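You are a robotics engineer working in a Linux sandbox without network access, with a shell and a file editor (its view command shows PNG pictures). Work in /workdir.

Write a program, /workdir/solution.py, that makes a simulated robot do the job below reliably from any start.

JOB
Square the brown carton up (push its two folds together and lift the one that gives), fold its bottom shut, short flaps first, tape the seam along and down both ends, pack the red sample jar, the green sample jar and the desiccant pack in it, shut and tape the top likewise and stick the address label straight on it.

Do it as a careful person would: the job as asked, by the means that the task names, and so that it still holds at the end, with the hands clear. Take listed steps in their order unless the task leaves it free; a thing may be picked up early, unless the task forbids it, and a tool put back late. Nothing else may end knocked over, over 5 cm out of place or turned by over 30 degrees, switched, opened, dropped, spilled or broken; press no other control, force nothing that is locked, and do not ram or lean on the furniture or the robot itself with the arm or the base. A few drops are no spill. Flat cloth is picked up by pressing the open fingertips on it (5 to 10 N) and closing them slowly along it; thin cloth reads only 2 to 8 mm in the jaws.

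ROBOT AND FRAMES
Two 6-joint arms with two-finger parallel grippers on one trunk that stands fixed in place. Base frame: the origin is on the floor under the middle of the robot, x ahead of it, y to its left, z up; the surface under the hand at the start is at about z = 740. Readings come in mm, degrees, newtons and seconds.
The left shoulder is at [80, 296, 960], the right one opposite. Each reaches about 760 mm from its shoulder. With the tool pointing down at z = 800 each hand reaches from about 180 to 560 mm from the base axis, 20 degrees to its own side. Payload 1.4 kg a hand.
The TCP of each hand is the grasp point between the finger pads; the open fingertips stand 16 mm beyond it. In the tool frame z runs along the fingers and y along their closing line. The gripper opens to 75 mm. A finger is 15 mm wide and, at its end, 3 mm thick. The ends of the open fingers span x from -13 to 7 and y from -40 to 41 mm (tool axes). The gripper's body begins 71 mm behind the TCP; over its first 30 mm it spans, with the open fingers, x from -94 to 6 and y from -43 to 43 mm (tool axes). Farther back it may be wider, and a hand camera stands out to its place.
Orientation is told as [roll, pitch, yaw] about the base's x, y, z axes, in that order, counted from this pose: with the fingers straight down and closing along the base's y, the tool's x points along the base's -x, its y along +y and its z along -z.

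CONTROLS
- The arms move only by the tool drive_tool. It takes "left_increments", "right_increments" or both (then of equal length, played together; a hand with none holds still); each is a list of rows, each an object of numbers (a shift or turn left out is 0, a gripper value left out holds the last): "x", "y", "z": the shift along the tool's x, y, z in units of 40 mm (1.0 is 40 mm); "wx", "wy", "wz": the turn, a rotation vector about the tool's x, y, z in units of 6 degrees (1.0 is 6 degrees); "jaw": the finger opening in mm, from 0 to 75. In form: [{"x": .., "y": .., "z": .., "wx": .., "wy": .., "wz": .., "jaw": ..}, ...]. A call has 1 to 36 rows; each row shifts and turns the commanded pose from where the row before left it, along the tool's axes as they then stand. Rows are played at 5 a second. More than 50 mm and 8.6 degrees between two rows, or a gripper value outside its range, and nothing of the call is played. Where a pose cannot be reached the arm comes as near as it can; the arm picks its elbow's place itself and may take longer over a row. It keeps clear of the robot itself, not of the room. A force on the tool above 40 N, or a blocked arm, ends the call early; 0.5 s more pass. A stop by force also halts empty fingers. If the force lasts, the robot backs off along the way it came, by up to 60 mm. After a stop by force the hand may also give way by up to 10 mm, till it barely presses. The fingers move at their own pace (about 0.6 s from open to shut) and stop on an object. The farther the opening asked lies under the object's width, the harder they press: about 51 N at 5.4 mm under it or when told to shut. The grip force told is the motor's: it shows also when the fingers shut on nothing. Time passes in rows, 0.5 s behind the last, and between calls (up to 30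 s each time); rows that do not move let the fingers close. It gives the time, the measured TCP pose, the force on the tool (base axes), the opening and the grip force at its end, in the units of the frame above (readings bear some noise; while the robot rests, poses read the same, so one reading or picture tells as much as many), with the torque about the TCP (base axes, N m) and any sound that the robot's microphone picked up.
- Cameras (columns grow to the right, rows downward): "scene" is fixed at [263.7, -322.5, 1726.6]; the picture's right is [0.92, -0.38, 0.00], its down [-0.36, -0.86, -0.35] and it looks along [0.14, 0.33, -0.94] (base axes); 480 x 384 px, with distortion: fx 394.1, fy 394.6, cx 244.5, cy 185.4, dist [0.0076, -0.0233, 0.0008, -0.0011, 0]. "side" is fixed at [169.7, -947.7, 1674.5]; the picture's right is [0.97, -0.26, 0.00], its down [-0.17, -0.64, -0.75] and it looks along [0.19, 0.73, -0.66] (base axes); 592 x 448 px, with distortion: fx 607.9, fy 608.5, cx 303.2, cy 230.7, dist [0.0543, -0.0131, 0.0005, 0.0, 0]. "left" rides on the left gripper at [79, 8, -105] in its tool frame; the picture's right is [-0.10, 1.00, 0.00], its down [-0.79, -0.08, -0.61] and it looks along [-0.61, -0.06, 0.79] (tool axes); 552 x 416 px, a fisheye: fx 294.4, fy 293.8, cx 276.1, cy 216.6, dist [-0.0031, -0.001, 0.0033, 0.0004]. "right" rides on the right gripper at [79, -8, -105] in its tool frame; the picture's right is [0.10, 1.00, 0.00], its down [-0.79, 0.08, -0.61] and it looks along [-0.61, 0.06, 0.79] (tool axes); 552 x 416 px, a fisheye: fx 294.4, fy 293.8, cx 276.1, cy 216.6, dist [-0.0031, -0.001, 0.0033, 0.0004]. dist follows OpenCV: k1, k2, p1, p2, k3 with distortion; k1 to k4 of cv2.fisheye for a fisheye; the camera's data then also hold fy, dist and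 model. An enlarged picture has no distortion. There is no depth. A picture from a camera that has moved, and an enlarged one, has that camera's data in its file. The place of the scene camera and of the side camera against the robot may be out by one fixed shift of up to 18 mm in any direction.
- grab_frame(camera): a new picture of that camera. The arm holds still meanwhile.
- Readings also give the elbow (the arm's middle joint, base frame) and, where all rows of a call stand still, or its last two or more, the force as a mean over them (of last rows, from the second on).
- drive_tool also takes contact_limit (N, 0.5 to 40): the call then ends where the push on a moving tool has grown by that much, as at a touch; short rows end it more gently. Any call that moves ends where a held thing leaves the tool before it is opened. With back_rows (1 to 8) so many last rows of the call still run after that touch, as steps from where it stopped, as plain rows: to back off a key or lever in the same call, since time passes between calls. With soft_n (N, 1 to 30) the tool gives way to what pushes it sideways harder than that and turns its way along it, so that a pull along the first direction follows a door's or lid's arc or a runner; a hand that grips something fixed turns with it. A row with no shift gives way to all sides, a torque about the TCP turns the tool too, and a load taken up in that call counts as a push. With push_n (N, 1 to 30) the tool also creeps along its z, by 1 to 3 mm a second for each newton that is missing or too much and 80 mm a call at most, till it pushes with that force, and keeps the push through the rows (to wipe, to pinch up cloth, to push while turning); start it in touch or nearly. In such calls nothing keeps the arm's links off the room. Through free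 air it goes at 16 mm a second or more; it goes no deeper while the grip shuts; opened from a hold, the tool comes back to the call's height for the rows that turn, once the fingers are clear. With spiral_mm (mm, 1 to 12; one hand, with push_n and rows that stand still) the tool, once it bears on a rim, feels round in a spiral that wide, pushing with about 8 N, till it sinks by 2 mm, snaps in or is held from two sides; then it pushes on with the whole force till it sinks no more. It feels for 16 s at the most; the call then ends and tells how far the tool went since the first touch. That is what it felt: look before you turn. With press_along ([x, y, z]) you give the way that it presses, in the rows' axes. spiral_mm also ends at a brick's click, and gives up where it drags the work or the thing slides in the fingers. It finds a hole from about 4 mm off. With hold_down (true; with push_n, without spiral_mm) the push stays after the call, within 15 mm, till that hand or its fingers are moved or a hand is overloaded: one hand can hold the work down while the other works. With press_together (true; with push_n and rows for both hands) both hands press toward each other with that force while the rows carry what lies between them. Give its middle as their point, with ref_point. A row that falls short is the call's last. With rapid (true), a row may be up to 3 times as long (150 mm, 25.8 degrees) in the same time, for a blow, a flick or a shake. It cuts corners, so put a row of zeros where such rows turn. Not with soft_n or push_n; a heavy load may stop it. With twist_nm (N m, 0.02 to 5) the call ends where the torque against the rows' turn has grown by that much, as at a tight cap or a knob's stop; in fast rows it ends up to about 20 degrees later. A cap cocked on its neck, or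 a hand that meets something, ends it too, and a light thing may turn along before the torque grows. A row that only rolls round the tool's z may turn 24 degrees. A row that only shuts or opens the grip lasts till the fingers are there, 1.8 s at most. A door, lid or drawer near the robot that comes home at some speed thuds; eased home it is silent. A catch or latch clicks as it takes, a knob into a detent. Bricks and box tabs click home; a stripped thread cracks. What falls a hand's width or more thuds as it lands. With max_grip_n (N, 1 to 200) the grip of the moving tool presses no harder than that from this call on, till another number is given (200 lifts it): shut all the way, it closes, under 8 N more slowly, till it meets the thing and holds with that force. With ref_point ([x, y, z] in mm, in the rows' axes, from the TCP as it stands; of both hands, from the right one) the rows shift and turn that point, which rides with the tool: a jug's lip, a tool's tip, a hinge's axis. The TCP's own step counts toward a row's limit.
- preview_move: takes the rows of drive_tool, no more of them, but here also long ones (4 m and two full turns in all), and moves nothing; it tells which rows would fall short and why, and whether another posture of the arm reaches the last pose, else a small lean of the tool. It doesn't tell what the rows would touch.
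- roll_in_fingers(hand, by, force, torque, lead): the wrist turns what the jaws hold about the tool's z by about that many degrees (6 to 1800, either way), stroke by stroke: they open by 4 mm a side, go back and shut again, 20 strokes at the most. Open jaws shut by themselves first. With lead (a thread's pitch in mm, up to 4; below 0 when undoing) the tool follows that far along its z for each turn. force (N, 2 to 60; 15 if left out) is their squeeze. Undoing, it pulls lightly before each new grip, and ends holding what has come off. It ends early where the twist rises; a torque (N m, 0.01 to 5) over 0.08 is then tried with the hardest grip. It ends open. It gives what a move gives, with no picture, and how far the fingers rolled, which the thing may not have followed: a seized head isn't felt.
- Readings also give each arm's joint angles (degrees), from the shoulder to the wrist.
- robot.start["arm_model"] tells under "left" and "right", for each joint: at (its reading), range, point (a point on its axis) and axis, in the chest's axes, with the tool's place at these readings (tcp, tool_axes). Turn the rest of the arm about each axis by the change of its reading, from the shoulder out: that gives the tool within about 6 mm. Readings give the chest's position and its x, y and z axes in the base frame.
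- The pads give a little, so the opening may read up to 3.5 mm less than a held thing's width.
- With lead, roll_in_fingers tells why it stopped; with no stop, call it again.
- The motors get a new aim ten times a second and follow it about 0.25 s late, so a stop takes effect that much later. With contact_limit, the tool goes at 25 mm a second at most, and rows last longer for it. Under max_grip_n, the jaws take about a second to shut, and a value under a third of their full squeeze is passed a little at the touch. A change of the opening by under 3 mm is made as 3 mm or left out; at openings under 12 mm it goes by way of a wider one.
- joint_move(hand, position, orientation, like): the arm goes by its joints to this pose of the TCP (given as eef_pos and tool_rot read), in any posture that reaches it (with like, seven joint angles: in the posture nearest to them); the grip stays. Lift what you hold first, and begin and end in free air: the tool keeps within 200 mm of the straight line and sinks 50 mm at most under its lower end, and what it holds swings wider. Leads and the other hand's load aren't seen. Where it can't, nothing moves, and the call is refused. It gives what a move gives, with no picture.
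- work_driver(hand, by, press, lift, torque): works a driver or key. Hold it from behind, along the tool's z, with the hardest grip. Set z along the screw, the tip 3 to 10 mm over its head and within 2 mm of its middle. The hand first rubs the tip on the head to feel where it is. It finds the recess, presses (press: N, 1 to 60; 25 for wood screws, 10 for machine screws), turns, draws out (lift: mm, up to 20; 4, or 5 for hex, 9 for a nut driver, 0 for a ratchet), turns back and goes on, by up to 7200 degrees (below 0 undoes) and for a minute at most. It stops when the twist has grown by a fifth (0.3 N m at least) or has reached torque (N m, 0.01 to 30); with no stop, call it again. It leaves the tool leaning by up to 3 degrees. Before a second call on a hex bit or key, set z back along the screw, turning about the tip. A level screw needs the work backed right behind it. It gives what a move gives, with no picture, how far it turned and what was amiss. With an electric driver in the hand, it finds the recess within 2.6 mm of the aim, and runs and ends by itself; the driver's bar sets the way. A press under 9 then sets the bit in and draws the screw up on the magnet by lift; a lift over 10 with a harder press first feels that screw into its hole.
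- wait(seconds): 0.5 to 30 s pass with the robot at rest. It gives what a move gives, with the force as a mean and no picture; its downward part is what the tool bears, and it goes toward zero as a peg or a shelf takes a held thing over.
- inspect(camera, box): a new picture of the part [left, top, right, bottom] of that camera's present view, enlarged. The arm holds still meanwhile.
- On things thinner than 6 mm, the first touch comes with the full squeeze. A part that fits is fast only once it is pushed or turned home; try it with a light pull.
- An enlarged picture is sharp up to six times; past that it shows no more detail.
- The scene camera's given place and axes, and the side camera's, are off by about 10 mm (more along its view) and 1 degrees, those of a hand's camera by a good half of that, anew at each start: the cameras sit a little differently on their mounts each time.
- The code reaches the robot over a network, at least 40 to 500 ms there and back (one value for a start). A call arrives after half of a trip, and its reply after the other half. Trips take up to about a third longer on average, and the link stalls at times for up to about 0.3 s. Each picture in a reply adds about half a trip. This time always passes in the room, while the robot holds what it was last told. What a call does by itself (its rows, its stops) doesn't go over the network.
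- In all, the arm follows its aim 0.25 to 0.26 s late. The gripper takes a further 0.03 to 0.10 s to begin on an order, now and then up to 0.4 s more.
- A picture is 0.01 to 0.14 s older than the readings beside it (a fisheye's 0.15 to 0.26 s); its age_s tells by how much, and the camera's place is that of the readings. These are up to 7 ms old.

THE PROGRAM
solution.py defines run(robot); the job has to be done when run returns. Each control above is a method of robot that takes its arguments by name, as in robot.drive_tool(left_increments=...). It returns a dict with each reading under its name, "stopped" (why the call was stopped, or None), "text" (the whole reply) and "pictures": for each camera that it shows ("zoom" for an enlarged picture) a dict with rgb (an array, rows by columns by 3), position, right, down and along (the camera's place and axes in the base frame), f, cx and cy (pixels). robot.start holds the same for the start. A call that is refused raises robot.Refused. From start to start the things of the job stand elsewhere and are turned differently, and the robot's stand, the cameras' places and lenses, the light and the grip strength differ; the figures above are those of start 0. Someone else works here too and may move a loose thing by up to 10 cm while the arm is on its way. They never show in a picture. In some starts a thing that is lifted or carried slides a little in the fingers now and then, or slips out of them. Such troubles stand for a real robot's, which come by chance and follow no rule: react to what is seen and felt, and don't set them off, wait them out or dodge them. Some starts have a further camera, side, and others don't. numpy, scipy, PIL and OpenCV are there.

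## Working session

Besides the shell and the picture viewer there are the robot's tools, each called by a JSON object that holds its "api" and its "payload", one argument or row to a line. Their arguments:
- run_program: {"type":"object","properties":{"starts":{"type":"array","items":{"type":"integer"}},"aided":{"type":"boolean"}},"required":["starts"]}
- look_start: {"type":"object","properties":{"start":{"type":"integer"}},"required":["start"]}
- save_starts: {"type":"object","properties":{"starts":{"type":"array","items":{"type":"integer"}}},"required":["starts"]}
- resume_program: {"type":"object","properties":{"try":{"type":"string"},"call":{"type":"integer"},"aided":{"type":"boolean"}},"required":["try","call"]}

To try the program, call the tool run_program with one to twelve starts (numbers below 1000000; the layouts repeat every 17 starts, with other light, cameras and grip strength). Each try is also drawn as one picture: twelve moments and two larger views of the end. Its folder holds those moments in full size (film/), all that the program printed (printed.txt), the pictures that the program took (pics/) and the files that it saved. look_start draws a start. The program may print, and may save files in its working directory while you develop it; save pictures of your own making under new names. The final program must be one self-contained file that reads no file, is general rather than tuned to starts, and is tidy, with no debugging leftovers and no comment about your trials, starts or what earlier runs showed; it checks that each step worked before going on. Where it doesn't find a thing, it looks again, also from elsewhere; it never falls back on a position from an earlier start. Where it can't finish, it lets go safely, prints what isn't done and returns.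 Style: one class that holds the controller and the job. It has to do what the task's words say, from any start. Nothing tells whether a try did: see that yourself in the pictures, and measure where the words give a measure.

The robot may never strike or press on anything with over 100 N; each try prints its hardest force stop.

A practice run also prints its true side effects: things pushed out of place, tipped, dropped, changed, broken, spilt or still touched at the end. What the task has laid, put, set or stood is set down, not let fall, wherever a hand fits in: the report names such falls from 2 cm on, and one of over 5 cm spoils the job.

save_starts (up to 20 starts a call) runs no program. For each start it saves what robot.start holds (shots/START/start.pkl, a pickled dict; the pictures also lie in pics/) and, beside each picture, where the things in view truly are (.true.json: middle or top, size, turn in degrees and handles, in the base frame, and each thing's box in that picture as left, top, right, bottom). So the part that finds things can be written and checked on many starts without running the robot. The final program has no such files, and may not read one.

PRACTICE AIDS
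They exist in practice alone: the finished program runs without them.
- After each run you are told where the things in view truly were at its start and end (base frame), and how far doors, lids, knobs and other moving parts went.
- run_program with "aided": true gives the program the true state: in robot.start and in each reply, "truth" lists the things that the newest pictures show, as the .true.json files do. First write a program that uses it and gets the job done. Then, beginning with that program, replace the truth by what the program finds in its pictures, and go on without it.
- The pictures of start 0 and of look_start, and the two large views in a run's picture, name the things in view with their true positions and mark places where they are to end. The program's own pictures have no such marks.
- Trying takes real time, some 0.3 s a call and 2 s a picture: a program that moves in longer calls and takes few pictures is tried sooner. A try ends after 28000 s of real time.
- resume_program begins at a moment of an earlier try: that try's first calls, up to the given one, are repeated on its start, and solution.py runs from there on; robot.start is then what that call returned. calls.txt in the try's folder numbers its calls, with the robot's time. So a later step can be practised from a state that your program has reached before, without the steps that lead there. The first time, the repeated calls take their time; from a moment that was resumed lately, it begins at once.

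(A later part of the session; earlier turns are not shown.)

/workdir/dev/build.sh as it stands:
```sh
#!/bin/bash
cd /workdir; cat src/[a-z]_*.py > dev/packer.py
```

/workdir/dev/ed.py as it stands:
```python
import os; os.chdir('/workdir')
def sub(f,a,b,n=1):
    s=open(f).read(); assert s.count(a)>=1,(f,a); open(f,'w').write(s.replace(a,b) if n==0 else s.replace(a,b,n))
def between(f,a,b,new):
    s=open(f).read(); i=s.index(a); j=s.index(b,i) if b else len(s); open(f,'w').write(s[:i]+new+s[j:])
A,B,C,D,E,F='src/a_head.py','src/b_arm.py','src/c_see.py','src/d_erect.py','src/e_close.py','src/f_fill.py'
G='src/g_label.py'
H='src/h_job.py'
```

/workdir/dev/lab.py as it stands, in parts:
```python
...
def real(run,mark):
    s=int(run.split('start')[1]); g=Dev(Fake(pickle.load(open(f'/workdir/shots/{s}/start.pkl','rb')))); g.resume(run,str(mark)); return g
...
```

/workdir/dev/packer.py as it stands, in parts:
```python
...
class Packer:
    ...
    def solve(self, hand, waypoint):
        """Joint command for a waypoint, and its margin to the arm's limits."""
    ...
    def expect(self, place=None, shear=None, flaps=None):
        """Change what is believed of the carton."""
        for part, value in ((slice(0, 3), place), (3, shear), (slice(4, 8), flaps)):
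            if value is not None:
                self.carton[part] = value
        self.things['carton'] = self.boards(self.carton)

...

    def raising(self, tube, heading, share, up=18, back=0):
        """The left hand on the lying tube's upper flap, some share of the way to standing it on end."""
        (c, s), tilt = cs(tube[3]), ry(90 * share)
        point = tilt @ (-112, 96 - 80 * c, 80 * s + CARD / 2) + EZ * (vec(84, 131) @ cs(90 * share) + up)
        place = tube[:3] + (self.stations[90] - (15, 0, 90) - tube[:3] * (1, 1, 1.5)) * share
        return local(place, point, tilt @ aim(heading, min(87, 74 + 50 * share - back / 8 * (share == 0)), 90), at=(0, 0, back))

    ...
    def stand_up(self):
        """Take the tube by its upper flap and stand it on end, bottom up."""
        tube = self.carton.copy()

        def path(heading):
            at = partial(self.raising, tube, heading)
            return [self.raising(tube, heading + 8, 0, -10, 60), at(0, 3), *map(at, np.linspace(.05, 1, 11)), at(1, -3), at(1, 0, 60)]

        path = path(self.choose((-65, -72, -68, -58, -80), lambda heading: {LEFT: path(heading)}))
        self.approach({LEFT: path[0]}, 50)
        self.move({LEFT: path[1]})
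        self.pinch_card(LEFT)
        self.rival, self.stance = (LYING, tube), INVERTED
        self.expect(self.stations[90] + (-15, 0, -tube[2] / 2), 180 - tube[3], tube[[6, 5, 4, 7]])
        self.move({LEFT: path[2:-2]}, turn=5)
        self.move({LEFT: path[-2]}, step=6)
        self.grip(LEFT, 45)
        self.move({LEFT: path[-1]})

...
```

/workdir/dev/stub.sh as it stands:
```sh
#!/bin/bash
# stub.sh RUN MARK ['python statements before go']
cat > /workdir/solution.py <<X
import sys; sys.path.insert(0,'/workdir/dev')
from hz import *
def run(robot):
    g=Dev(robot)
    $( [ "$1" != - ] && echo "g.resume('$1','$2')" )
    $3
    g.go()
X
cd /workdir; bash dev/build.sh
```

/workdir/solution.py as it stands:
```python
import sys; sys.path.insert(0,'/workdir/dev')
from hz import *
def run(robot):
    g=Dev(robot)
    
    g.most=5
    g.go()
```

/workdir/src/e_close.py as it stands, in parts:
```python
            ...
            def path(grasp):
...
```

```bash
cd /workdir; cat > /tmp/a.py <<'E'
import sys,os; sys.path.insert(0,"/workdir/dev")
from lab import *
g=real('092_start12','trouble186'); t0=g.carton.copy()
for hd in (-14,-12,-6,0,6,12,14):
  t=t0.copy(); t[2]=hd
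  out=[]
  for heading in (-58,-62,-65,-68,-72,-80):
    at=partial(g.raising,t,heading)
    P=[g.raising(t,heading+8,0,-10,60),at(0,3),*map(at,np.linspace(.05,1,11)),at(1,-3),at(1,0,60)]
    m=[round(g.solve(LEFT,w)[1]) for w in P]; out.append((heading,min(m[:4]),min(m[4:])))
  print(hd,out)
print(t0)
E
python3 /tmp/a.py; cat src/e_close.py
```

```text
-14 [(-58, 11, -6), (-62, 8, 8), (-65, 5, 18), (-68, 1, 28), (-72, -5, 34), (-80, -19, 28)]
-12 [(-58, 10, -10), (-62, 11, 3), (-65, 8, 14), (-68, 4, 24), (-72, -1, 33), (-80, -14, 29)]
-6 [(-58, 9, -23), (-62, 9, -10), (-65, 10, -5), (-68, 11, 10), (-72, 9, 23), (-80, -1, 26)]
0 [(-58, 11, -37), (-62, 10, -24), (-65, 9, -14), (-68, 9, -5), (-72, 10, 9), (-80, 9, 23)]
6 [(-58, 15, -51), (-62, 13, -39), (-65, 12, -29), (-68, 11, -20), (-72, 10, -7), (-80, 10, 19)]
12 [(-58, 21, -66), (-62, 18, -54), (-65, 16, -45), (-68, 15, -35), (-72, 13, -23), (-80, 11, 4)]
14 [(-58, 23, -71), (-62, 20, -59), (-65, 18, -50), (-68, 16, -41), (-72, 14, -28), (-80, 12, -5)]
[449.6 -95.2 -12.5  85.8   0.3  55.    1.1   1.7]

    # ---- folding the flaps

    def facing(self, heading):
        """Describe the standing carton from the end that lies nearest to a heading."""
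        if abs(wrap(self.carton[2] - heading)) > 90:
            self.carton[2] += 180
            self.carton[4:] = np.roll(self.carton[4:], 2)
        self.carton[2] = heading + wrap(self.carton[2] - heading)
        return self.carton[:3].copy()

    def on_flap(self, place, side, angle, along=102, pitch=80, force=0, up=0, back=0, radius=55):
        """A hand that pinches a long flap at some angle; with a force it folds the flap and holds the carton down."""
        bend, (c, s) = rx(side * angle), cs(self.carton[3])
        point = vec(-80 * c * side, 80 * s * side, HINGE[self.stance] + up) + bend @ (along, CARD / 2 * side, radius)
        torque = side * (.5 - .055 * force * cs(angle)[1]) * (force > 0) * EX
        return local(place, point, bend @ aim(180, pitch), -force * EZ, (0, 0, back), torque)

    def bring(self, heading, shift=0, slack=0):
        """Slide and turn the standing carton to a station: shut, between the fingertips; open, by a long flap."""
        for _ in range(4):
            now, goal = self.facing(heading), self.stations[heading] - shift * EY
            if norm((now - goal) * (.7, 1, 2.5)) < self.slack + slack and now[0] > self.near_edge + 85 * (heading == TAPING):
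                return
            self.make_room()
            if self.shut():
                self.drag(goal)
                self.locate()
                continue
            goal = now + (goal - now) / max(1, abs(goal[2] - now[2]) / 70)

            def path(grasp):
                hand, side, turn, along, pitch = grasp
                angle = self.carton[5 + side]

                def at(share, up, back=0):
                    return self.on_flap(now + (goal - now) * share + (0, 0, turn), side * round(cs(turn)[0]), angle,
                                        along, pitch, 0, up, back)

                return {hand: [at(0, 30, 45), at(0, 0), *(at(f, 4) for f in np.linspace(0, 1, 6)), at(1, -2), at(1, 30, 45)]}

            grasps = product((RIGHT, LEFT), (-1, 1), (0, 180), (0, 40, -40, 90), (20, 35, 50, 65))
            (hand, path), = path(self.choose(sorted(grasps, key=lambda g: abs(g[3])), path)).items()
            self.approach({hand: path[0]}, 60)
            self.move({hand: path[1]})
            self.pinch_card(hand)
            self.expect(goal)
            self.move({hand: path[2:-1]}, hold=1)
            self.grip(hand, 50)
            self.move({hand: path[-1]})
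            self.locate()
        raise RuntimeError('the carton does not get to its station')

    def fold_pair(self, place, flaps, hinge, reach, torque, end, postures):
        """Overbend the flaps to the left and right of a place, both at once so that the carton does not slide.
        One that is ahead is pressed nearer to its hinge and harder."""
        rest = dict(zip(HANDS, self.carton[flaps]))
        first = min(rest.values())

        def tip(hand, change, angle, off=4, share=0):
            lead = max(min(rest[hand], 60) - angle, 0)
            (c, s), side, radius = cs(angle + lead), SIDE[hand], reach - lead / 3.5
            point = (0, side * (hinge[0] - radius * s + off * c), HINGE[self.stance] + hinge[1] + radius * c + off * s)
            axes = aim(*vec(*postures[hand]) + (side * change[0], change[1] - max(angle - 70, 0) / 5, 0))
            return local(place, point, axes, vec(0, -side * c, -s) * share * torque / radius)

        def tips(change):
            moments = [(first, 40), (first, 10), (first, 4, .3),
                       *((angle, 4, min(1, .3 + (angle - first) / 10)) for angle in np.linspace(first + 3, end, 15)),
                       (end - 20, 4), (end - 40, 10), (end - 50, 45)]
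            return {hand: [tip(hand, change, *moment) for moment in moments] for hand in HANDS}

        paths = tips(self.choose(product((0, 15, 30), (0, -7, -14)), tips, opening=0))
        self.approach({hand: path[0] for hand, path in paths.items()}, 0)
        self.move({hand: path[1:-3] for hand, path in paths.items()}, step=8, hold=2)
        self.carton[flaps] = end * .55
        self.expect()
        self.move({hand: path[-3:] for hand, path in paths.items()})

    def fold_short(self):
        self.bring(90, slack=20)
        self.fold_pair(self.facing(90) - (0, 0, 90), [5, 7], (116, -3), 62, 330, 124,
                       {LEFT: (-90, 52, 0), RIGHT: (90, 52, 0)})

    def roll_flap(self, flap, rest):
        """Pinch a long flap and fold it as far as it takes to get onto the short ones."""
        self.move({LEFT: flap(rest)})
        self.pinch_card(LEFT)
        self.move({LEFT: [flap(angle, force=5) for angle in np.linspace(rest, 35, 4)]}, step=8, turn=4)
        require(self.miss(LEFT) < 18, 'a long flap has jammed')

    def overbend(self, flap):
        self.move({LEFT: [flap(55, force=5), flap(77, force=5)]}, step=8, turn=5, hold=1)
        self.move({LEFT: [flap(60, force=2), flap(40)]}, step=8, turn=5)

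    def fold_far(self):
        """Overbend the far long flap, while the right hand's open fingers keep the short ones down."""
        self.bring(90)
        place, rest = self.facing(90), self.carton[4]
        flap, heading = partial(self.on_flap, place, -1), -99 if self.tries[self.stance, 'fold_far'] < 2 else -108

        def wedge(height, pitch, y, force=0):
            return local(place, (0, y, HINGE[self.stance] + height), aim(heading, pitch), -force * EZ)

        self.approach({LEFT: flap(rest, 160, up=15), RIGHT: wedge(105, 26, 30)}, {LEFT: 50, RIGHT: 75})
        self.move({RIGHT: [wedge(60, 14, 38), wedge(30, 8, 50), wedge(-28, 4, 55, 6)]}, step=12)
        self.roll_flap(flap, rest)
        self.move({LEFT: [flap(angle, force=5) for angle in (37, 42, 50)],
                   RIGHT: [wedge(10, 7, 54), wedge(55, 14, 44), wedge(105, 26, 33)]}, turn=5)
        self.park(RIGHT)
        self.overbend(flap)
        self.expect(flaps=(40, 85, self.carton[6], 85))
        self.grip(LEFT, 30)
        self.move({LEFT: flap(40, 160, up=15)}, step=20)

    def fold_near(self):
        """Overbend the near long flap, and turn the carton by it for taping."""
        self.bring(90)
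        place, goal = self.facing(90), self.stations[TAPING] + (0, 0, 180)
        (far, rest), flap = self.carton[[4, 6]], partial(self.on_flap, place, 1)
        require(far > 22, 'the far flap is open')
        self.approach({LEFT: flap(rest, 160, up=15)}, 50)
        self.roll_flap(flap, rest)
        self.overbend(flap)
        self.expect(goal, flaps=(far, 85, 40, 85))
        flap = partial(self.on_flap, goal, 1, 40)
        self.move({LEFT: [*(self.on_flap(at, 1, 40, up=8) for at in np.linspace(place, goal, 6)), flap(up=-2)]}, turn=5)
        self.grip(LEFT, 24)
        self.move({LEFT: flap(115, radius=105)}, step=20)

    def press_long(self):
        """Press both long flaps right down, so that they come to rest within one hand's span."""
        self.bring(TAPING)
        self.fold_pair(self.facing(TAPING), [6, 4], (81, 0), 58, 600, 90, {LEFT: (-45, 62, -30), RIGHT: (90, 58, 50)})

    # ---- taping

    @staticmethod
    def wielding(grasp, roller, axes, force=(0, 0, 0), weight=4.3):
        """The right hand on the gun, whose roller is to be at a point and press with a force."""
        shift, turn = grasp
        torque = np.cross(axes @ (BALANCE - ROLLER) / 1000, weight * EZ)
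        return way(roller, axes @ turn, force + weight * EZ, (ROLLER - shift) @ turn, torque)

    def on_gun(self, grasp, place, up=0, weight=0):
        return self.wielding(grasp, spot(place, ROLLER + (29 + up) * EZ), rz(place[2]), weight=weight)

    def plan_gun(self, grasp, *places):
        return {RIGHT: [self.on_gun(grasp, place, up) for place in places for up in (0, 85)]}

    def take_gun(self, grasp):
        place = self.place['gun']
        self.transit(RIGHT, self.on_gun(grasp, place, 85), jaw=62)
        self.confirm('gun', RIGHT)
        self.move({RIGHT: self.on_gun(grasp, place)}, step=10, hold=1)
        self.grip(RIGHT, 0)
        require(17 < self.width(RIGHT) < 27, 'the gun is not in the fingers')
        del self.things['gun']
        self.held = RIGHT, 'gun', partial(self.lay_gun, place)
        self.gun_home = place if self.gun_home is None else self.gun_home
        pitch = rotvec(rz(-place[2]) @ self.pose(RIGHT)[1] @ grasp[1].T)[1]
        self.grasp, self.load[RIGHT] = (grasp[0], ry(pitch) @ grasp[1]), (GUN - grasp[0]) @ grasp[1]

    def sight_gun(self, lifted):
        """See how the gun sits in the fingers: lying, how deep; lifted, how far it has rocked."""
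        camera, (shift, turn) = self.view(self.shoot(RIGHT)), self.grasp
        position, axes = self.pose(RIGHT, camera['joints'])

        def grasp(x):
            return shift + x * (1, 1, not lifted), ry(x[2] * lifted) @ turn

        def score(x):
            shift, turn = grasp(x)
            return self.overlap(camera, [(hue, position + (points - 29 * EZ - shift) @ turn @ axes.T) for hue, points in ROLL])

        x = climb(score, (0, 0, 0), (6, 3, 5))[0]
        self.grasp = grasp(x)
        require(norm(x) < 15, 'the gun has slid in the fingers')

    def lay_gun(self, place, over=90):
        self.transit(RIGHT, self.on_gun(self.grasp, place, over, 4.3), step=25)
        self.move({RIGHT: [self.on_gun(self.grasp, place, 12, 4.3), self.on_gun(self.grasp, place)]}, step=8, turn=4, hold=1)
        self.note('gun', place)
        self.release(RIGHT, 62)
        self.move({RIGHT: self.on_gun(self.grasp, place, 85)})

    def swing_gun(self):
        """Push the end of the handle round toward the robot."""
        start, end = (spot(self.place['gun'], point) for point in ((-40, -35, 28), (-25, 65, 28)))
        self.touch([(start, 40, 0), (start, 0, 0), (end, 0, 0), (end, 40, 0)], product((-30, 0, -60), (25, 45)), 0, ('gun',))
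        self.look_for('gun')

    def shift_gun(self, goal):
        def plan(grasp):
            return self.plan_gun(grasp, self.place['gun'], goal)

        if self.best(FORWARD, plan, without=('gun',), opening=62) is None:
            self.swing_gun()
        self.take_gun(self.choose(FORWARD, plan, without=('gun',), opening=62))
        self.move({RIGHT: self.on_gun(self.grasp, self.place['gun'], 20, 4.3)}, step=10)
        self.lay_gun(goal, 20)
        self.look_for('gun')

    def gun_astray(self):
        return self.gun_home is not None and norm((self.place['gun'] - self.gun_home) * (1, 1, 2)) > 25

    def return_gun(self):
        self.look_for('gun')
        self.shift_gun(self.gun_home)

    def ready_gun(self, zone, grasps):
        """See that the gun lies clear of a zone, and so that it can be taken by some grasps."""
        def fits(place, margin, grasps):
            bounds = self.bounds('gun', place)
            gap = min(distance(zone, bounds).min(), distance(corners(bounds).reshape(-1, 3), self.things['placard']).min())
            return gap > 2 * margin and all(self.room(self.plan_gun(grasp, place), ('gun',), 62) > margin for grasp in grasps)

        if fits(self.place['gun'], 4, grasps):
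            return
        now = self.place['gun']
        places = [vec(x, now[1] + y, heading) for x in np.arange(max(self.near_edge + 10, 280), 540, 20)
                  for y in range(-160, 121, 20) for heading in (-5, 10, 25, 35, 45)]
        places.sort(key=lambda place: norm(spot(place, BALANCE) - spot(now, BALANCE)) + abs(place[2] - 30))
        wishes = [(margin, [FORWARD[1], *wanted]) for wanted in ([REVERSED], grasps) for margin in (10, 5)]
        goal = next((place for wish in wishes for place in places if fits(place, *wish)), None)
        require(goal is not None, 'there is no place for the gun')
        self.shift_gun(goal)

    def tape(self):
        """Hold the long flaps shut and run the gun up the far end, along the seam and down the near end."""
        self.bring(TAPING)
        self.look_for('gun')
        self.ready_gun(self.make_room(), [REVERSED])
        place, top = self.facing(TAPING), HINGE[self.stance] + CARD
        turn = rz(place[2])

        def roller(x, z, lean, push=0, weight=0):
            return self.wielding(self.grasp, spot(place, (x, 0, top + z)), turn @ rx(90) @ rz(lean - 90), turn @ (push, 0, -weight))

        def rolling():
            return (self.point(RIGHT, (ROLLER - self.grasp[0]) @ self.grasp[1]) - spot(place, top * EZ)) @ turn

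        def astride(x, y, z, force=0):
            return local(place, (x, y, top + z), aim(0, 32 + z / 12), -force * EZ)

        def amid(heading, z, push=0):
            return local(place, (-15, 4, top + z), aim(heading, 52 + z / 8, -60), push * (heading / 10 - 6) * EZ)

        amid = partial(amid, self.choose((-60, -55, -50, -45), lambda heading: {LEFT: [amid(heading, 30)]}, good=5))
        self.approach({LEFT: astride(-75, 0, 100)}, 75)
        self.move({LEFT: [astride(-75, 0, 50 * (1 - f), 14 * f) for f in np.linspace(0, 1, 6)]}, step=10)
        self.move({LEFT: [astride(-75, 0, 0, force) for force in (22, 22, 14)]}, step=10, jaw=45)
        self.rival = self.stance, self.carton.copy()
        self.expect(flaps=[90] * 4)
        self.take_gun(REVERSED)
        self.sight_gun(False)
        self.move({RIGHT: self.on_gun(self.grasp, self.place['gun'], 90, 4.3)}, step=12)
        self.transit(RIGHT, roller(165, -50, 8), step=25)
        self.sight_gun(True)
        self.move({RIGHT: [roller(131, -50, 8), roller(131, -50, 8, -5)]}, step=6, hold=2)
        self.move({RIGHT: [roller(131, -30, 8, -6), roller(131, -8, 8, -6)]}, step=6)
        self.move({RIGHT: [roller(131, -8, 8), roller(135, 34, 14), roller(102, 34, 14)]}, step=8, hold=1)
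        self.move({RIGHT: [roller(102, 12, 14), roller(102, 12, 14, 0, 8)]}, step=6, hold=1)
        self.probe()
        require(abs(rolling()[2] - 12) < 10, 'the roller is not on top')
        self.move({RIGHT: roller(52, 12, 15, 0, 10)}, step=6)
        self.move({LEFT: [astride(-75, 0, 0), astride(-92, 0, 28), astride(-140, 60, 60)]}, step=12)
        self.park(LEFT)
        self.move({RIGHT: [roller(-20, 12, 20, 0, 9), roller(-85, 12, 25, 0, 9), roller(-112, 12, 35, 0, 8)]}, step=7, hold=1)
        top += rolling()[2] - 12
        self.move({RIGHT: [roller(-106, 14, 35), roller(-112, 26, 42), roller(-146, 22, 50), roller(-146, -16, 55)]}, step=6)
        self.transit(LEFT, amid(30), jaw=0)
        self.move({LEFT: [amid(0), amid(0, 1)]}, step=8)
        self.probe()
        self.move({RIGHT: [roller(-131, -16, 55), roller(-131, -16, 55, 5.5)]}, step=6, hold=1)
        self.probe()
        self.move({RIGHT: roller(-131, -55, 58, 5.5)}, step=6, hold=1)
        self.probe()
        self.move({RIGHT: roller(-131, -55, 36, 5)}, step=6, turn=4)
        self.probe()
        self.move({RIGHT: [roller(-131, -55, 36), roller(-170, -55, 45)]}, step=10)
        self.probe()
        self.stroked = True
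        self.move({LEFT: [amid(0), amid(30)]})
        self.park(LEFT)
        self.move({RIGHT: roller(-170, 100, 25)}, step=10)
        self.lay_gun(self.place['gun'])

    def inspect_tape(self):
        """See whether the tape runs along the whole seam and far enough down both ends."""
        place, top = self.facing(TAPING), HINGE[self.stance] + CARD

        def taped(camera, points):
            lines = spot(place, np.array(points)[:, None] + np.outer((-50, -8, 8, 50), EY))
            return (sample(camera['warm'], project(camera, lines)) @ (-1, 1, 1, -1) > .4).all()

        self.transit(RIGHT, (*self.pose(RIGHT, LOOKOUT), np.zeros(6)))
        far, near = ([(x, 0, top - z) for z in (14, 23, 32, 41)] for x in (118.4, -118.4))
        if (taped(self.view(self.shoot(RIGHT)), far) and taped(self.cameras[1], near)
                and taped(self.cameras[0], [(x, 0, top) for x in np.linspace(-108, 108, 19)])):
            self.taped.add(self.stance)
        self.stroked = False

    # ---- turning over

    def roll_quarter(self):
        """Squeeze the long walls, with the hands level so that their tips grip, and roll the carton a quarter turn."""
        heading, along, low, high, goal, shift, stance = {
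            INVERTED: (TAPING, 0, 117, 118.4, moved(self.stations[ROLLING], -14, 0), 14, ON_END),
            ON_END: (ROLLING, -44, 118.4, 98, vec(480, self.stations[TAPING][1] + 15, -38), 0, UPRIGHT)}[self.stance]
        self.bring(heading, slack=16 * (self.stance == ON_END))
        start = moved(self.facing(heading), along, 0)

        def squeeze(posture, angle, up=0, force=8, out=0, weight=0):
            aside, (turn, roll), base = posture
            axes = {LEFT: aim(turn, 78, roll), RIGHT: ry(base + angle) @ rx(90) @ DOWN @ ry(12.5)}
            place, height = start + (goal - aside * vec(.8, 1, 0) - start) * angle / 90, vec(low, high) @ cs(angle) + up
            return {hand: local(place, (0, side * (83.4 + out), height), axes[hand], (0, -side * force, weight), (-5, 0, 16))
                    for hand, side in SIDE.items()}

        def plan(posture):
            return both(*(squeeze(posture, *moment) for moment in ((0, 15, 0, 30), (0,), (45,), (90, -3), (90, 15, 0, 30))))

        postures = product((0, 15, 30), ((-45, -45), (-41, -55), (-47, -75), (-47, -100)), (248, 243, 253, 238, 233))
        posture = self.choose(postures, plan, good=6, without=('carton', 'gun', *GOODS))
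        self.make_room(plan(posture))
        at = partial(squeeze, posture)
        self.approach(at(0, 15, 0, 30), {LEFT: 0, RIGHT: 60})
        self.move(both(at(0, 0, 0, 5), at(0, 0, 0, -1), at(0)), step=6, hold=1)
        require(max(map(self.miss, HANDS)) < 20, 'the carton is not between the fingers')
        self.rival, self.stance = (self.stance, self.carton.copy()), stance
        self.expect(moved(goal - posture[0] * vec(.8, 1, 0), shift, 0), 90, [90 * (stance == ON_END)] * 4)
        for angles in ((0, 10, 20), (30, 40, 50), (60, 70, 80, 90)):
            self.move(both(*(at(angle, 16, weight=.9) for angle in angles)), step=10, turn=4)
            self.probe()
            require(max(map(self.miss, HANDS)) < 25, 'the carton has slipped')
        self.move(both(at(90, -3), at(90, -1, 0), at(90, 0, 0, 10), at(90, 15, 0, 30)), step=8)

    def probe(self, at=None):
        pass
```

```bash
cd /workdir; python3 - <<'E'
import sys; sys.path.insert(0,'/workdir/dev')
from ed import *
sub(D,"(self.stations[90] - (15, 0, 90) - tube[:3] * (1, 1, 1.5)) * share","(self.standing(tube) - (0, 0, 90) - tube[:3]) * share")
sub(D,"self.expect(self.stations[90] + (-15, 0, -tube[2] / 2), 180","self.expect(self.standing(tube), 180")
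sub(D,"    def raising(self,",'''    def standing(self, tube):
        """The place at which a lying tube is stood on end."""
        return self.stations[90] + (-15, 0, max(0, -tube[2] / 2))

    def raising(self,''')
E
bash dev/build.sh; python3 /tmp/a.py; cat src/f_fill.py src/g_label.py src/h_job.py src/z_tail.py; cat dev/hz.py | head -120
```

```text
-14 [(-58, 11, -6), (-62, 8, 8), (-65, 5, 18), (-68, 1, 28), (-72, -5, 34), (-80, -19, 28)]
-12 [(-58, 10, -10), (-62, 11, 3), (-65, 8, 14), (-68, 4, 24), (-72, -1, 33), (-80, -14, 29)]
-6 [(-58, 9, -23), (-62, 9, -10), (-65, 10, -5), (-68, 11, 10), (-72, 9, 23), (-80, -1, 26)]
0 [(-58, 11, -37), (-62, 10, -24), (-65, 9, -14), (-68, 9, -5), (-72, 10, 9), (-80, 9, 23)]
6 [(-58, 15, -37), (-62, 13, -24), (-65, 12, -14), (-68, 11, -5), (-72, 10, 9), (-80, 10, 23)]
12 [(-58, 21, -37), (-62, 18, -24), (-65, 16, -14), (-68, 15, -5), (-72, 13, 9), (-80, 11, 23)]
14 [(-58, 23, -37), (-62, 20, -24), (-65, 18, -14), (-68, 16, -5), (-72, 14, 9), (-80, 12, 23)]
[449.6 -95.2 -12.5  85.8   0.3  55.    1.1   1.7]

    # ---- the goods

    def look_for(self, name):
        """Find a thing again, from above where it was and then from further off."""
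        last = self.place[name]
        hand = RIGHT if name == 'gun' or last[1] < -40 else LEFT
        middle = spot(last, (100 * (name == 'gun'), 0, 0))
        self.park(OTHER[hand])
        for shift, height in (((0, 0, 0), 290), ((0, 0, 0), 380), ((-60, -60, 0), 330), ((-60, 80, 0), 330)):
            place = self.find(name, self.look_from_above(hand, middle + shift, height), last)
            if place is not None:
                return self.note(name, place)
        self.park(hand)
        place = self.find(name, self.view(self.shoot('scene')))
        require(place is not None, f'the {name} is lost')
        self.note(name, place)

    def confirm(self, name, hand):
        """Make sure, from the waiting hand, that a thing has not been moved."""
        camera, last = self.view(self.shoot(hand)), self.place[name]
        seen, (x, y) = self.find(name, camera, last), last[:2] - camera['position'][:2]
        doubt = 34 if name == 'gun' else 20, 10, 12
        if seen is not None and norm(wrap(seen - last, vec(2000, 2000, 180)) @ rz(np.degrees(np.arctan2(y, x))) / doubt) > 1:
            self.note(name, seen)
            raise RuntimeError(f'the {name} has been moved')

    def inside(self, place):
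        """Whether a place lies in the open carton."""
        return self.stance == UPRIGHT and (abs(vec(*(place - self.carton[:3])[:2], 0) @ rz(self.carton[2])) < (115, 80, 1)).all()

    def holding(self, name, place, pitch, share=0):
        """A hand on one of the goods, or some share of the way up into the free; the place's heading is the hand's."""
        up = 2 * CARD + 188 * share if self.inside(place) else 70 * share
        return local(place, up * EZ + ((-17, 0, 19) if name == 'pack' else (0, 0, 30)), aim(0, max(pitch, up / 3.5 - 27)), at=(-4, 0, 2))

    def plan_grasp(self, name, hand, pitch, place):
        return {hand: [self.holding(name, place, pitch, share) for share in (0, .25, .65, 1)]}

    def grasp_at(self, name, place, hand, pitch, least=2, beside=()):
        """The place with the heading from which a hand best gets at one of the goods there, or None."""
        headings = (place[2], wrap(place[2] + 180)) if name == 'pack' else sorted(range(-90, 121, 15), key=abs)
        return self.best([vec(*place[:2], heading) for heading in headings], partial(self.plan_grasp, name, hand, pitch),
                         least=least, without=(name,), opening=68, beside=beside)

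    def carry(self, name, hand, pitch, pick, drop):
        path = self.plan_grasp(name, hand, pitch, pick)[hand]
        self.park(OTHER[hand])
        self.transit(hand, path[-1], jaw=70)
        self.confirm(name, hand)
        self.move({hand: path[-2::-1]}, step=10, hold=1)
        self.grip(hand, 0, max_grip_n=30)
        self.held = hand, name, partial(self.set_down, name, hand, pitch, pick)
        self.load[hand] = (corners(self.things.pop(name))[0] - path[0][0]) @ path[0][1]
        require(36 < self.width(hand) < 56, f'the {name} is not in the fingers')
        self.move({hand: path[1:]})
        self.set_down(name, hand, pitch, drop)

    def set_down(self, name, hand, pitch, place):
        path = self.plan_grasp(name, hand, pitch, place)[hand]
        self.transit(hand, path[-1], step=25)
        self.move({hand: path[-2::-1]}, step=10, hold=1)
        require(self.width(hand) > 30, f'the {name} has slipped')
        self.note(name, place)
        self.release(hand, min(self.width(hand) + 14, 75))
        self.move({hand: path[1:]})

    def touch(self, moments, postures, opening, without):
        """Take the fingertips of the handier hand through some moments: (point, height over it, push)."""
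        def plan(option):
            return {option[0]: [way(point + up * EZ, aim(*option[1]), -push * EZ) for point, up, push in moments]}

        (hand, path), = plan(self.choose(product(HANDS, postures), plan, without=without, opening=opening)).items()
        self.park(OTHER[hand])
        self.transit(hand, shifted(path[0], 25 * EZ), jaw=opening)
        self.move({hand: [*path, shifted(path[-1], 25 * EZ)]}, step=6)

    def draw_out(self, name, others):
        """Drag a thing away from the others, so that the fingers fit round it."""
        now, top = self.place[name], 2 * self.things[name][2][0, 2] * EZ
        goal = max((now + rz(heading) @ (45, 0, 0) for heading in range(0, 360, 30)),
                   key=lambda place: distance(corners(self.bounds(name, place))[0], others).min())
        start, end = spot(now, top), spot(goal, top)
        self.touch([(start, 10, 0), (start, 0, 0), (start, 0, 5), (end, 0, 5), (end, 10, 0)],
                   [(heading, pitch) for pitch in (10, 0, 30) for heading in range(-90, 121, 30)], 0, (name,))
        self.note(name, goal)

    def put_aside(self, name, zone):
        """Move one of the goods to a free spot beside a zone, if it can be to one from which it can be packed."""
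        now, reach = self.place[name], 20 * (name == 'pack')
        others = joined(boxes for other, boxes in self.things.items() if other != name)
        spots = np.array(list(product(np.arange(max(self.near_edge + 40 + reach, 280), 620, 20),
                                      np.arange(-440, self.place['label'][1] + 200, 20), [TABLE + 20])))
        spots = spots[(cdist(spots, zone).min(1) > 42 + reach) & (distance(spots, others) > 44 + reach)]
        crowded = np.maximum(62 + reach - distance(spots, others), 0)
        spots = spots[np.argsort(norm(spots[:, :2] - now[:2]) + 2 * norm(spots[:, :2] - (330, -30)) + 20 * crowded)]
        picks = [(hand, pitch, self.grasp_at(name, now, hand, pitch)) for hand in HANDS for pitch in (10, 25, 40, 48)]
        picks = sorted((pick for pick in picks if pick[2] is not None),
                       key=lambda pick: -min(6, self.room(self.plan_grasp(name, *pick), (name,), 68)))
        if not picks:
            return self.draw_out(name, others)
        station = self.stations[SLOTS[name][0]]
        carton = box(spot(station, 92 * EZ), station[2], (119, 84, 92))
        for handy, at, heading in product((True, False), spots, (60, 30, 90, 0) if name == 'pack' else [0]):
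            place = vec(*at[:2], heading)
            if not handy or self.grasp_at(name, place, RIGHT, SLOTS[name][2], 6, [carton]) is not None:
                for hand, pitch, pick in picks:
                    drop = self.grasp_at(name, place, hand, pitch)
                    if drop is not None:
                        return self.carry(name, hand, pitch, pick, drop)
        raise RuntimeError(f'there is no free spot for the {name}')

    def pack(self):
        """Set the next of the goods into the carton, or first bring it nearer if it lies too far off."""
        name = GOODS[len(self.packed)]
        heading, ahead, pitch = SLOTS[name]
        self.bring(heading)
        zone = self.make_room()
        self.look_for(name)
        pick = self.grasp_at(name, self.place[name], RIGHT, pitch)
        if pick is not None:
            self.carry(name, RIGHT, pitch, pick, moved(self.facing(heading), ahead, 0))
        elif not self.inside(self.place[name]):
            return self.put_aside(name, zone)
        self.packed.append(name)
        del self.things[name]

    # ---- the label

    def see_label(self, origin, axes):
        """The label's place in a plane over the carton, or None."""
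        camera = self.view(self.shoot('scene', origin, 200))
        camera |= {'position': (camera['position'] - origin) @ axes, 'axes': axes.T @ camera['axes']}
        parts = [('bare', 2, 0, 0, 57, 38), ('bare', -1, 0, 0, 69, 50)]
        place, score = self.match(camera, (0, 0), (95, 70), 0, parts, range(-24, 25, 4), 1)
        return place if score > .5 else None

    def take_label(self):
        """Pinch the end that stands out from the feeder and draw the label off; the carton may have to make way."""
        self.look_for('label')
        feeder = self.place['label']

        def plan(option):
            self.things['carton'] = self.boards(np.r_[self.stations[TAPING] - option[0] * EY, self.carton[3:]])
            return {LEFT: [local(feeder, (x, 0, z), aim(0, *option[1:])) for x, z in ((-90, 85), (-40, 75), (-70, 84), (-110, 160))]}

        option = self.choose(product((0, 40, 70, 100), (65, 55), (90, -90)), plan, without=('feeder',), opening=30)
        path = plan(option)[LEFT]
        self.expect()
        self.bring(TAPING, option[0])
        self.transit(LEFT, path[0], jaw=30)
        self.move({LEFT: path[1]}, step=8, hold=1)
        self.grip(LEFT, 0)
        self.move({LEFT: path[2:]}, step=10)
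        sheet = np.array(list(product((-17, 40, 97), (-38, 38), [0]))) @ (rz(feeder[2]) @ ry(40)).T
        self.load[LEFT], self.held = TIP + sheet @ path[-1][1], (LEFT, 'label', partial(self.return_label, path))

    def return_label(self, path):
        self.transit(LEFT, shifted(path[-1], 30 * EZ), step=20)
        self.move({LEFT: [shifted(path[1], 85 * EZ), path[1]]}, step=8)
        self.release(LEFT, 20)
        self.move({LEFT: path[0]})

    def stick_label(self):
        """Lay the label on a long flap, along the seam, and pin it there while the left hand lets go."""
        if not self.held:
            self.take_label()
        place, top = self.facing(TAPING), HINGE[UPRIGHT] + CARD
        roll = -90 * np.sign(self.load[LEFT][-1, 1])

        def lay(x, z):
            return local(place, (x, 0, top + z), aim(0, 70, roll))

        def pin(z, force=0):
            return local(place, (36, 0, top + z), aim(108, 35), -force * EZ)

        self.transit(LEFT, lay(-40, 110), step=20)
        self.move({LEFT: lay(-35, 75)}, step=8, hold=3)
        axes = rz(place[2]) @ ry(37)
        seen = self.see_label(self.point(LEFT) + axes @ (40, 0, 0), axes)
        if seen is None:
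            self.release(LEFT, 0)
        require(seen is not None, 'the label is not in the fingers')
        place = moved(place, 0, -38 - seen[1], -seen[2])
        self.move({LEFT: [lay(-35, 70), lay(-32, 50), lay(-35, 30), lay(-38, 18)]}, step=6)
        self.probe()
        self.transit(RIGHT, pin(40), jaw=0)
        self.move({RIGHT: [pin(0), pin(0, 8)]}, step=8, hold=1)
        self.release(LEFT, 12)
        self.labelled = 'laid'
        self.move({LEFT: [lay(-80, 18), lay(-140, 60)]}, step=8)
        self.move({RIGHT: [pin(0), pin(40)]})

    def press_label(self):
        """Make sure that the label lies straight, and press it down all over."""
        place, top = moved(self.facing(TAPING), 0, -38), HINGE[UPRIGHT] + CARD
        seen = self.see_label(spot(place, top * EZ), rz(place[2]))
        require(seen is not None and abs(seen[2]) < 8, 'the label does not lie straight on the carton')
        place, dab = moved(place, *seen), ((9, 0), (0, 0), (0, 10), (0, 10), (0, 10), (9, 0))
        for opening, way_along in ((16, -1), (56, 1)):
            self.touch([(spot(place, (x * way_along, 0, top)), *moment) for x in np.linspace(-48, 48, 6) for moment in dab],
                       [(place[2], pitch) for pitch in (15, 30)], opening, ('carton',))
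            self.probe()
        self.labelled = 'stuck'

    # ---- the job

    def next_step(self):
        """The step that the state of the job calls for, or None when all is done."""
        if self.carton is None:
            return self.calibrate
        if 'anything' in self.things:
            return self.survey
        shear, long, short = self.carton[3], self.carton[[4, 6]], self.carton[[5, 7]]
        if self.stance == LYING:
            return self.open_flat if shear < 10 else self.stand_up if abs(shear - 90) < 12 else self.lock_tube
        if self.taped and self.stance != UPRIGHT:
            return self.roll_quarter
        if self.stance == UPRIGHT and len(self.packed) < len(GOODS):
            return self.pack
        if self.stance not in self.taped:
            if self.stroked and self.shut():
                return self.inspect_tape
            if long.min() < 22:
                return self.fold_near if long.max() > 22 else self.fold_far if short.min() > 62 else self.fold_short
            return self.tape if long.min() > 42 and self.tries[self.stance, 'press_long'] else self.press_long
        if self.labelled != 'stuck':
            return self.press_label if self.labelled else self.stick_label
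        return self.return_gun if self.gun_astray() else None

    def withdraw(self, hand):
        """Draw a hand back the way that leaves it the most room, and then up."""
        position, axes = self.target[hand][:2]
        ways = [-axes[:, 2], EZ, EZ - axes[:, 2], EZ / 2 - EX, EZ / 2 + EY * SIDE[hand]]
        paths = [[(position + direction / norm(direction) * length + up * EZ, axes, np.zeros(6))
                  for length, up in ((35, 0), (70, 0), (70, rise))] for rise in (90, 30) for direction in ways]
        path = self.best(paths, lambda path: {hand: path}, good=4, least=-30, without=())
        if path and min(self.solve(hand, waypoint)[1] for waypoint in path) > 1:
            self.move({hand: path}, step=10)

    def recover(self, keep=('label',)):
        """Stop pushing, let go of the carton, put back what is held and take the hands aside."""
        count = 3 + int(max(self.rows_between(hand, self.command[hand], self.joints(hand), 10, 3) for hand in HANDS))
        self.play({hand: list(np.linspace(self.command[hand], self.joints(hand), count)[1:]) for hand in HANDS})
        self.resync_targets()
        holder, name, put_back = self.held or (None, None, None)
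        if name in ('gun', *GOODS) and self.width(holder) < 12:
            at = self.point(holder, np.zeros(3))
            self.note(name, self.place[name] if name == 'gun' else vec(*at[:2], self.place[name][2]))
            self.release(holder, 60)
        for hand in HANDS:
            if norm(self.command[hand] - PARKED[hand]) > 8:
                if hand != holder and self.jaw[hand] == 0 and self.width(hand) > 1.5:
                    self.grip(hand, 40)
                with suppress(RuntimeError):
                    self.withdraw(hand)
        if self.held and name not in keep:
            self.park(OTHER[holder])
            put_back()
        self.park()
        for hand in HANDS:
            self.anchor(hand)

    def work(self):
        """Take step after step, and after each look at what it has made of the carton."""
        troubles, troubled = 0, False
        while troubles < 15:
            try:
                if troubled:
                    self.recover()
                if self.carton is not None and 'anything' not in self.things:
                    self.locate()
                step, self.slack, troubled = self.next_step(), 17 if troubled else 27, False
                if step is None:
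                    return print('The carton is packed, taped and labelled.')
                self.tries[self.stance, step.__name__] += 1
                if self.tries[self.stance, step.__name__] > 10:
                    break
                step()
            except (RuntimeError, self.robot.Refused) as trouble:
                print('Trouble:', trouble)
                troubles, troubled = troubles + 1, True
        self.give_up()

    def give_up(self):
        """Let go where things stand, and tell what is not done."""
        for _ in range(3):
            with suppress(RuntimeError, self.robot.Refused):
                self.recover(keep=())
                break
        done = {'squaring the carton up': self.stance != LYING, 'taping the bottom': INVERTED in self.taped,
                'packing the goods': len(self.packed) == len(GOODS), 'taping the top': UPRIGHT in self.taped,
                'sticking the label on': self.labelled == 'stuck', 'putting the tape gun back': not self.gun_astray()}
        print('Not done:', ', '.join(part for part in done if not done[part]))

def run(robot):
    with warnings.catch_warnings():
        warnings.simplefilter('ignore')
        Packer(robot).work()
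"practice harness around packer.Packer: logs, saved states, truth"
import pickle, builtins, copy, sys, traceback, time, os, warnings
import numpy as np
from packer import *
warnings.simplefilter('ignore'); np.set_printoptions(precision=1,suppress=True,linewidth=220)
def log(*a):
    with open('log.txt','a') as f: builtins.print(*a,file=f)
class Halt(BaseException): pass
def shot(run,n):
    n,p,t=pickle.load(open(f'/workdir/runs/{run}/shot_{n}.pkl','rb')); p['rgb']=cv2.imdecode(p.pop('png'),1); return Packer.develop(p,p['name'],p['joints'])
class Link:
    def __init__(s,robot): s.r=robot; s.start=robot.start; s.Refused=robot.Refused; s.n=0; s.truth={}; s.seen=[]; s.absorb(robot.start); s.t=0
    def absorb(s,r):
        if r.get('truth'): s.seen=[t['name'] for t in r['truth']]; s.truth.update({t['name'].replace('brown carton ','').replace('brown ',''):t|{'n':s.n} for t in r['truth']})
    def __getattr__(s,k):
        def f(**a):
            r=getattr(s.r,k)(**a); s.n+=1; s.absorb(r); s.t=r.get('time_s',s.t); x=r.get('text','')
            if 'out of reach' in x: log(f'#{s.n} SHORT',' | '.join(l for l in x.split('\n') if 'out of reach' in l)[:400])
            if r.get('stopped'): log(f'#{s.n} STOP',r['stopped'][:150])
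            for w in('sound','heard','microphone'):
                if w in x.lower(): log(f'#{s.n} SOUND',[l for l in x.split('\n') if w in l.lower()][0][:120]); break
            return r
        return f
class Dev(Packer):
    def __init__(g,robot): super().__init__(Link(robot)); g.shots=[]; g.slack=27
    def mark(g,name,quiet=False):
        d={k:v for k,v in g.__dict__.items() if k not in('robot','shots','clouds','loud','cameras','until','most')}; d['held']=d['held'] and (*d['held'][:2],None); d['reading']={k:v for k,v in g.reading.items() if k!='pictures'}
        pickle.dump((d,g.robot.n,g.robot.truth),open(f'at_{name}.pkl','wb')); quiet or log(f'== {name} call {g.robot.n} t={g.robot.t}')
    def resume(g,run,name):
        d,g.robot.n,g.robot.truth=pickle.load(open(f'/workdir/runs/{run}/at_{name}.pkl','rb')); g.__dict__.update(d); old=g.__dict__.pop('shut',None)
        if old is not None:
            g.taped={INVERTED}|({UPRIGHT} if name=='tape2' else set()); g.tries[UPRIGHT,'press_long']=1; g.gun_home=vec(347,-570,10)
            if name=='tape2': g.expect(flaps=[90]*4)
        if type(g.robot.r).__name__=='Fake': g.robot.r.adopt(g)
    def parked(g,n):
        g.command=dict(PARKED); g.resync_targets(); g.robot.n=n; g.reading=g.robot.start
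    def shoot(g,*a,**k):
        p=super().shoot(*a,**k); pickle.dump((g.robot.n,{k:v for k,v in p.items() if k not in('light','warm','hues','evidence','rgb')}|{'png':cv2.imencode('.png',p['rgb'])[1]},copy.deepcopy(g.robot.truth)),open(f'shot_{g.robot.n}.pkl','wb')); return p
    def T(g,n): return g.robot.truth.get(n)
    def mine(g,x):
        "a true place in the program's frame"
        true,pl=g.gauge; return moved(pl,*((vec(*x[:2],TABLE)-spot(true,(0,0,0)))@rz(true[2]))[:2],x[2]-true[2])
    def calibrate(g):
        super().calibrate(); t=g.T('carton')
        if t: g.gauge=moved((*t['centre'][:2],t['yaw']),80,0,90),g.carton[:3].copy(); log('gauge',g.gauge[1]-g.gauge[0])
    def angs(g,tag='',fresh=True):
        if not g.robot.truth: return
        if fresh: g.robot.grab_frame(camera='scene')
        o=[''.join(w[0] for w in n.split())+'='+str(round(t['now'])) for n,t in sorted(g.robot.truth.items()) if 'now' in t and t['n']>=g.robot.n-2*(not fresh) and n not in('back wall','left wall') and (abs(t['now'])>3.5)]
        a,b,c=g.T('left wall'),g.T('right wall'),g.T('carton'); m=''
        if a and b and hasattr(g,'gauge'): m=(vec(*a['centre'])+b['centre'])/2; m=f"{g.mine((*m[:2],c['yaw']))} z={m[2]:.0f} tilt={c['tilt']}"+'?'*(min(a['n'],b['n'],c['n'])<g.robot.n-2)
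        log(f'#{g.robot.n}',tag,*o,m)
    def locate(g,*a,**k):
        try: super().locate(*a,**k)
        finally: g.angs(f'seen {g.carton.round().astype(int)} |',False); g.mark(str(g.robot.n),True)
    def measure(g,cams):
        pickle.dump((g.stance,g.carton.copy(),g.rival),open(f'prior_{g.robot.n}.pkl','wb')); super().measure(cams)
    def peek(g,cam='side',at=None,r=220):
        if type(g.robot.r).__name__=='Fake': return
        if cam in HANDS or at is None: g.robot.grab_frame(camera=cam); return
        cam=cam if cam in g.given else 'scene'; g.mount.setdefault(cam,np.zeros(6)); Packer.shoot(g,cam,vec(*at),r)
    def st(g,h,tag=''):
        p,R=g.pose(h); t=g.target[h]; log(f"#{g.robot.n} {tag} {h[0]} tip={g.point(h)} e={p-t[0]} er={rotvec(R@t[1].T)} F={vec(*g.reading[h+'_ft_force'])} w={g.width(h)}")
    def steps(g,*names):
        try:
            for n in names:
                if callable(n): n(g); g.mark(n.__name__)
                else: getattr(g,n.split(':')[0].rstrip('2'))(*n.split(':')[1:]); g.mark(n.replace(':','_'))
        except Exception as e: log('FAILED',repr(e),[f'{f.name}:{f.lineno}' for f in traceback.extract_tb(e.__traceback__)[1:]],'\n  ',traceback.extract_tb(e.__traceback__)[-1 if type(e)!=RuntimeError else max(-2,-len(traceback.extract_tb(e.__traceback__)))].line); g.mark('failed')
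    until=None; most=99; troubles=0
    def next_step(g):
        s=super().next_step(); n=s.__name__ if s else 'done'; log(f'#{g.robot.n} t={g.robot.t:.0f} -> {n}')
        if g.until and g.until(g,n): raise Halt
        return s
    def go(g):
        import packer
        def pr(*a):
            e=sys.exc_info()[1]
            if e is None: return log(*a)
            log(f'#{g.robot.n} TROUBLE',str(e)[:140],' '.join(f'{f.name}:{f.lineno}' for f in traceback.extract_tb(e.__traceback__)[1:] if 'hz.py' not in f.filename)); g.troubles+=1; g.mark(f'trouble{g.robot.n}',True); g.snap()
            if g.troubles>g.most: raise Halt
        packer.print=pr
        try: g.work()
        except Halt: log('halted')
        except Exception as e: log('CRASH',repr(e),[f'{f.name}:{f.lineno}' for f in traceback.extract_tb(e.__traceback__)[1:]])
        g.mark('end')
    def snap(g):
        if type(g.robot.r).__name__=='Fake': return
        g.peek('side',spot(g.carton,(0,0,100)) if g.carton is not None else None,330); g.angs('snap',False)
        for h in HANDS: g.st(h)
    def see_label(g,*a):
        p=super().see_label(*a); log('   label seen',p); return p
    def inspect_tape(g):
        import packer; a=packer.sample
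        def f(im,px):
            v=a(im,px)
            if v.shape[1:]==(4,): log('   tape',(v@(-1,1,1,-1)*50).round().astype(int))
            return v
        packer.sample=f
        try: super().inspect_tape()
        finally: packer.sample=a
    loud=False
    def lock_tube(g):
        a=g.loud; g.loud=a or 1
        try: super().lock_tube()
        finally: g.loud=a
    def move(g,paths,**k):
        try: super().move(paths,**k)
        finally:
            if g.loud:
                f=sys._getframe(1); g.angs(f'{f.f_code.co_name}:{f.f_lineno}',g.loud>1) if g.loud>1 else 0
                for h in paths: g.st(h,f'{f.f_code.co_name}:{f.f_lineno}')
    def probe(g,at=None):
        if type(g.robot.r).__name__=='Fake': return
        f=sys._getframe(1); g.peek('side',spot(g.carton,(0,0,HINGE[g.stance]+40)) if at is None else at,getattr(g,'pr',230)); t=g.T('address label'); t and t['n']>=g.robot.n and len(g.taped)==2 and log('  label',g.mine((*t['centre'][:2],t['yaw'])),t['centre'][2],t.get('tilt'),t.get('size')); g.angs(f'probe {f.f_code.co_name}:{f.f_lineno}',False)
        for h in HANDS:
            if norm(g.command[h]-PARKED[h])>1: g.st(h)
        if g.grasp is not None and len(g.load[RIGHT]):
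            at=(ROLLER-g.grasp[0])@g.grasp[1]; o=spot(g.carton,(0,0,HINGE[g.stance]+CARD)); C=rz(g.carton[2]); mine=[(g.point(RIGHT,(p-g.grasp[0])@g.grasp[1])-o)@C for p in(ROLLER,vec(93.5,18.2,0),vec(0,0,0))]
            log('   roller,centre,handle',*mine,'z axis',g.pose(RIGHT)[1]@g.grasp[1].T@EZ@C)
```

```bash
cd /workdir; bash dev/stub.sh - - "g.most=6"; timeout 500 python3 dev/dry.py 12,2 2>&1 | tail -8; cat solution.py
```

```text
 carry pack l10 [436.  80.]
 carry pack r30 [481. -98.]
  OFFSET fold_pair 1300 left 0 95 95
  OFFSET tape 1476 left 0 101 101
  OFFSET tape 1498 left 0 92 92
 gun [ 486. -616.   35.] [ 508. -616.   25.]
The carton is packed, taped and labelled.
== end call 336 t=1043 cpu=28
import sys; sys.path.insert(0,'/workdir/dev')
from hz import *
def run(robot):
    g=Dev(robot)
    
    g.most=6
    g.go()
```

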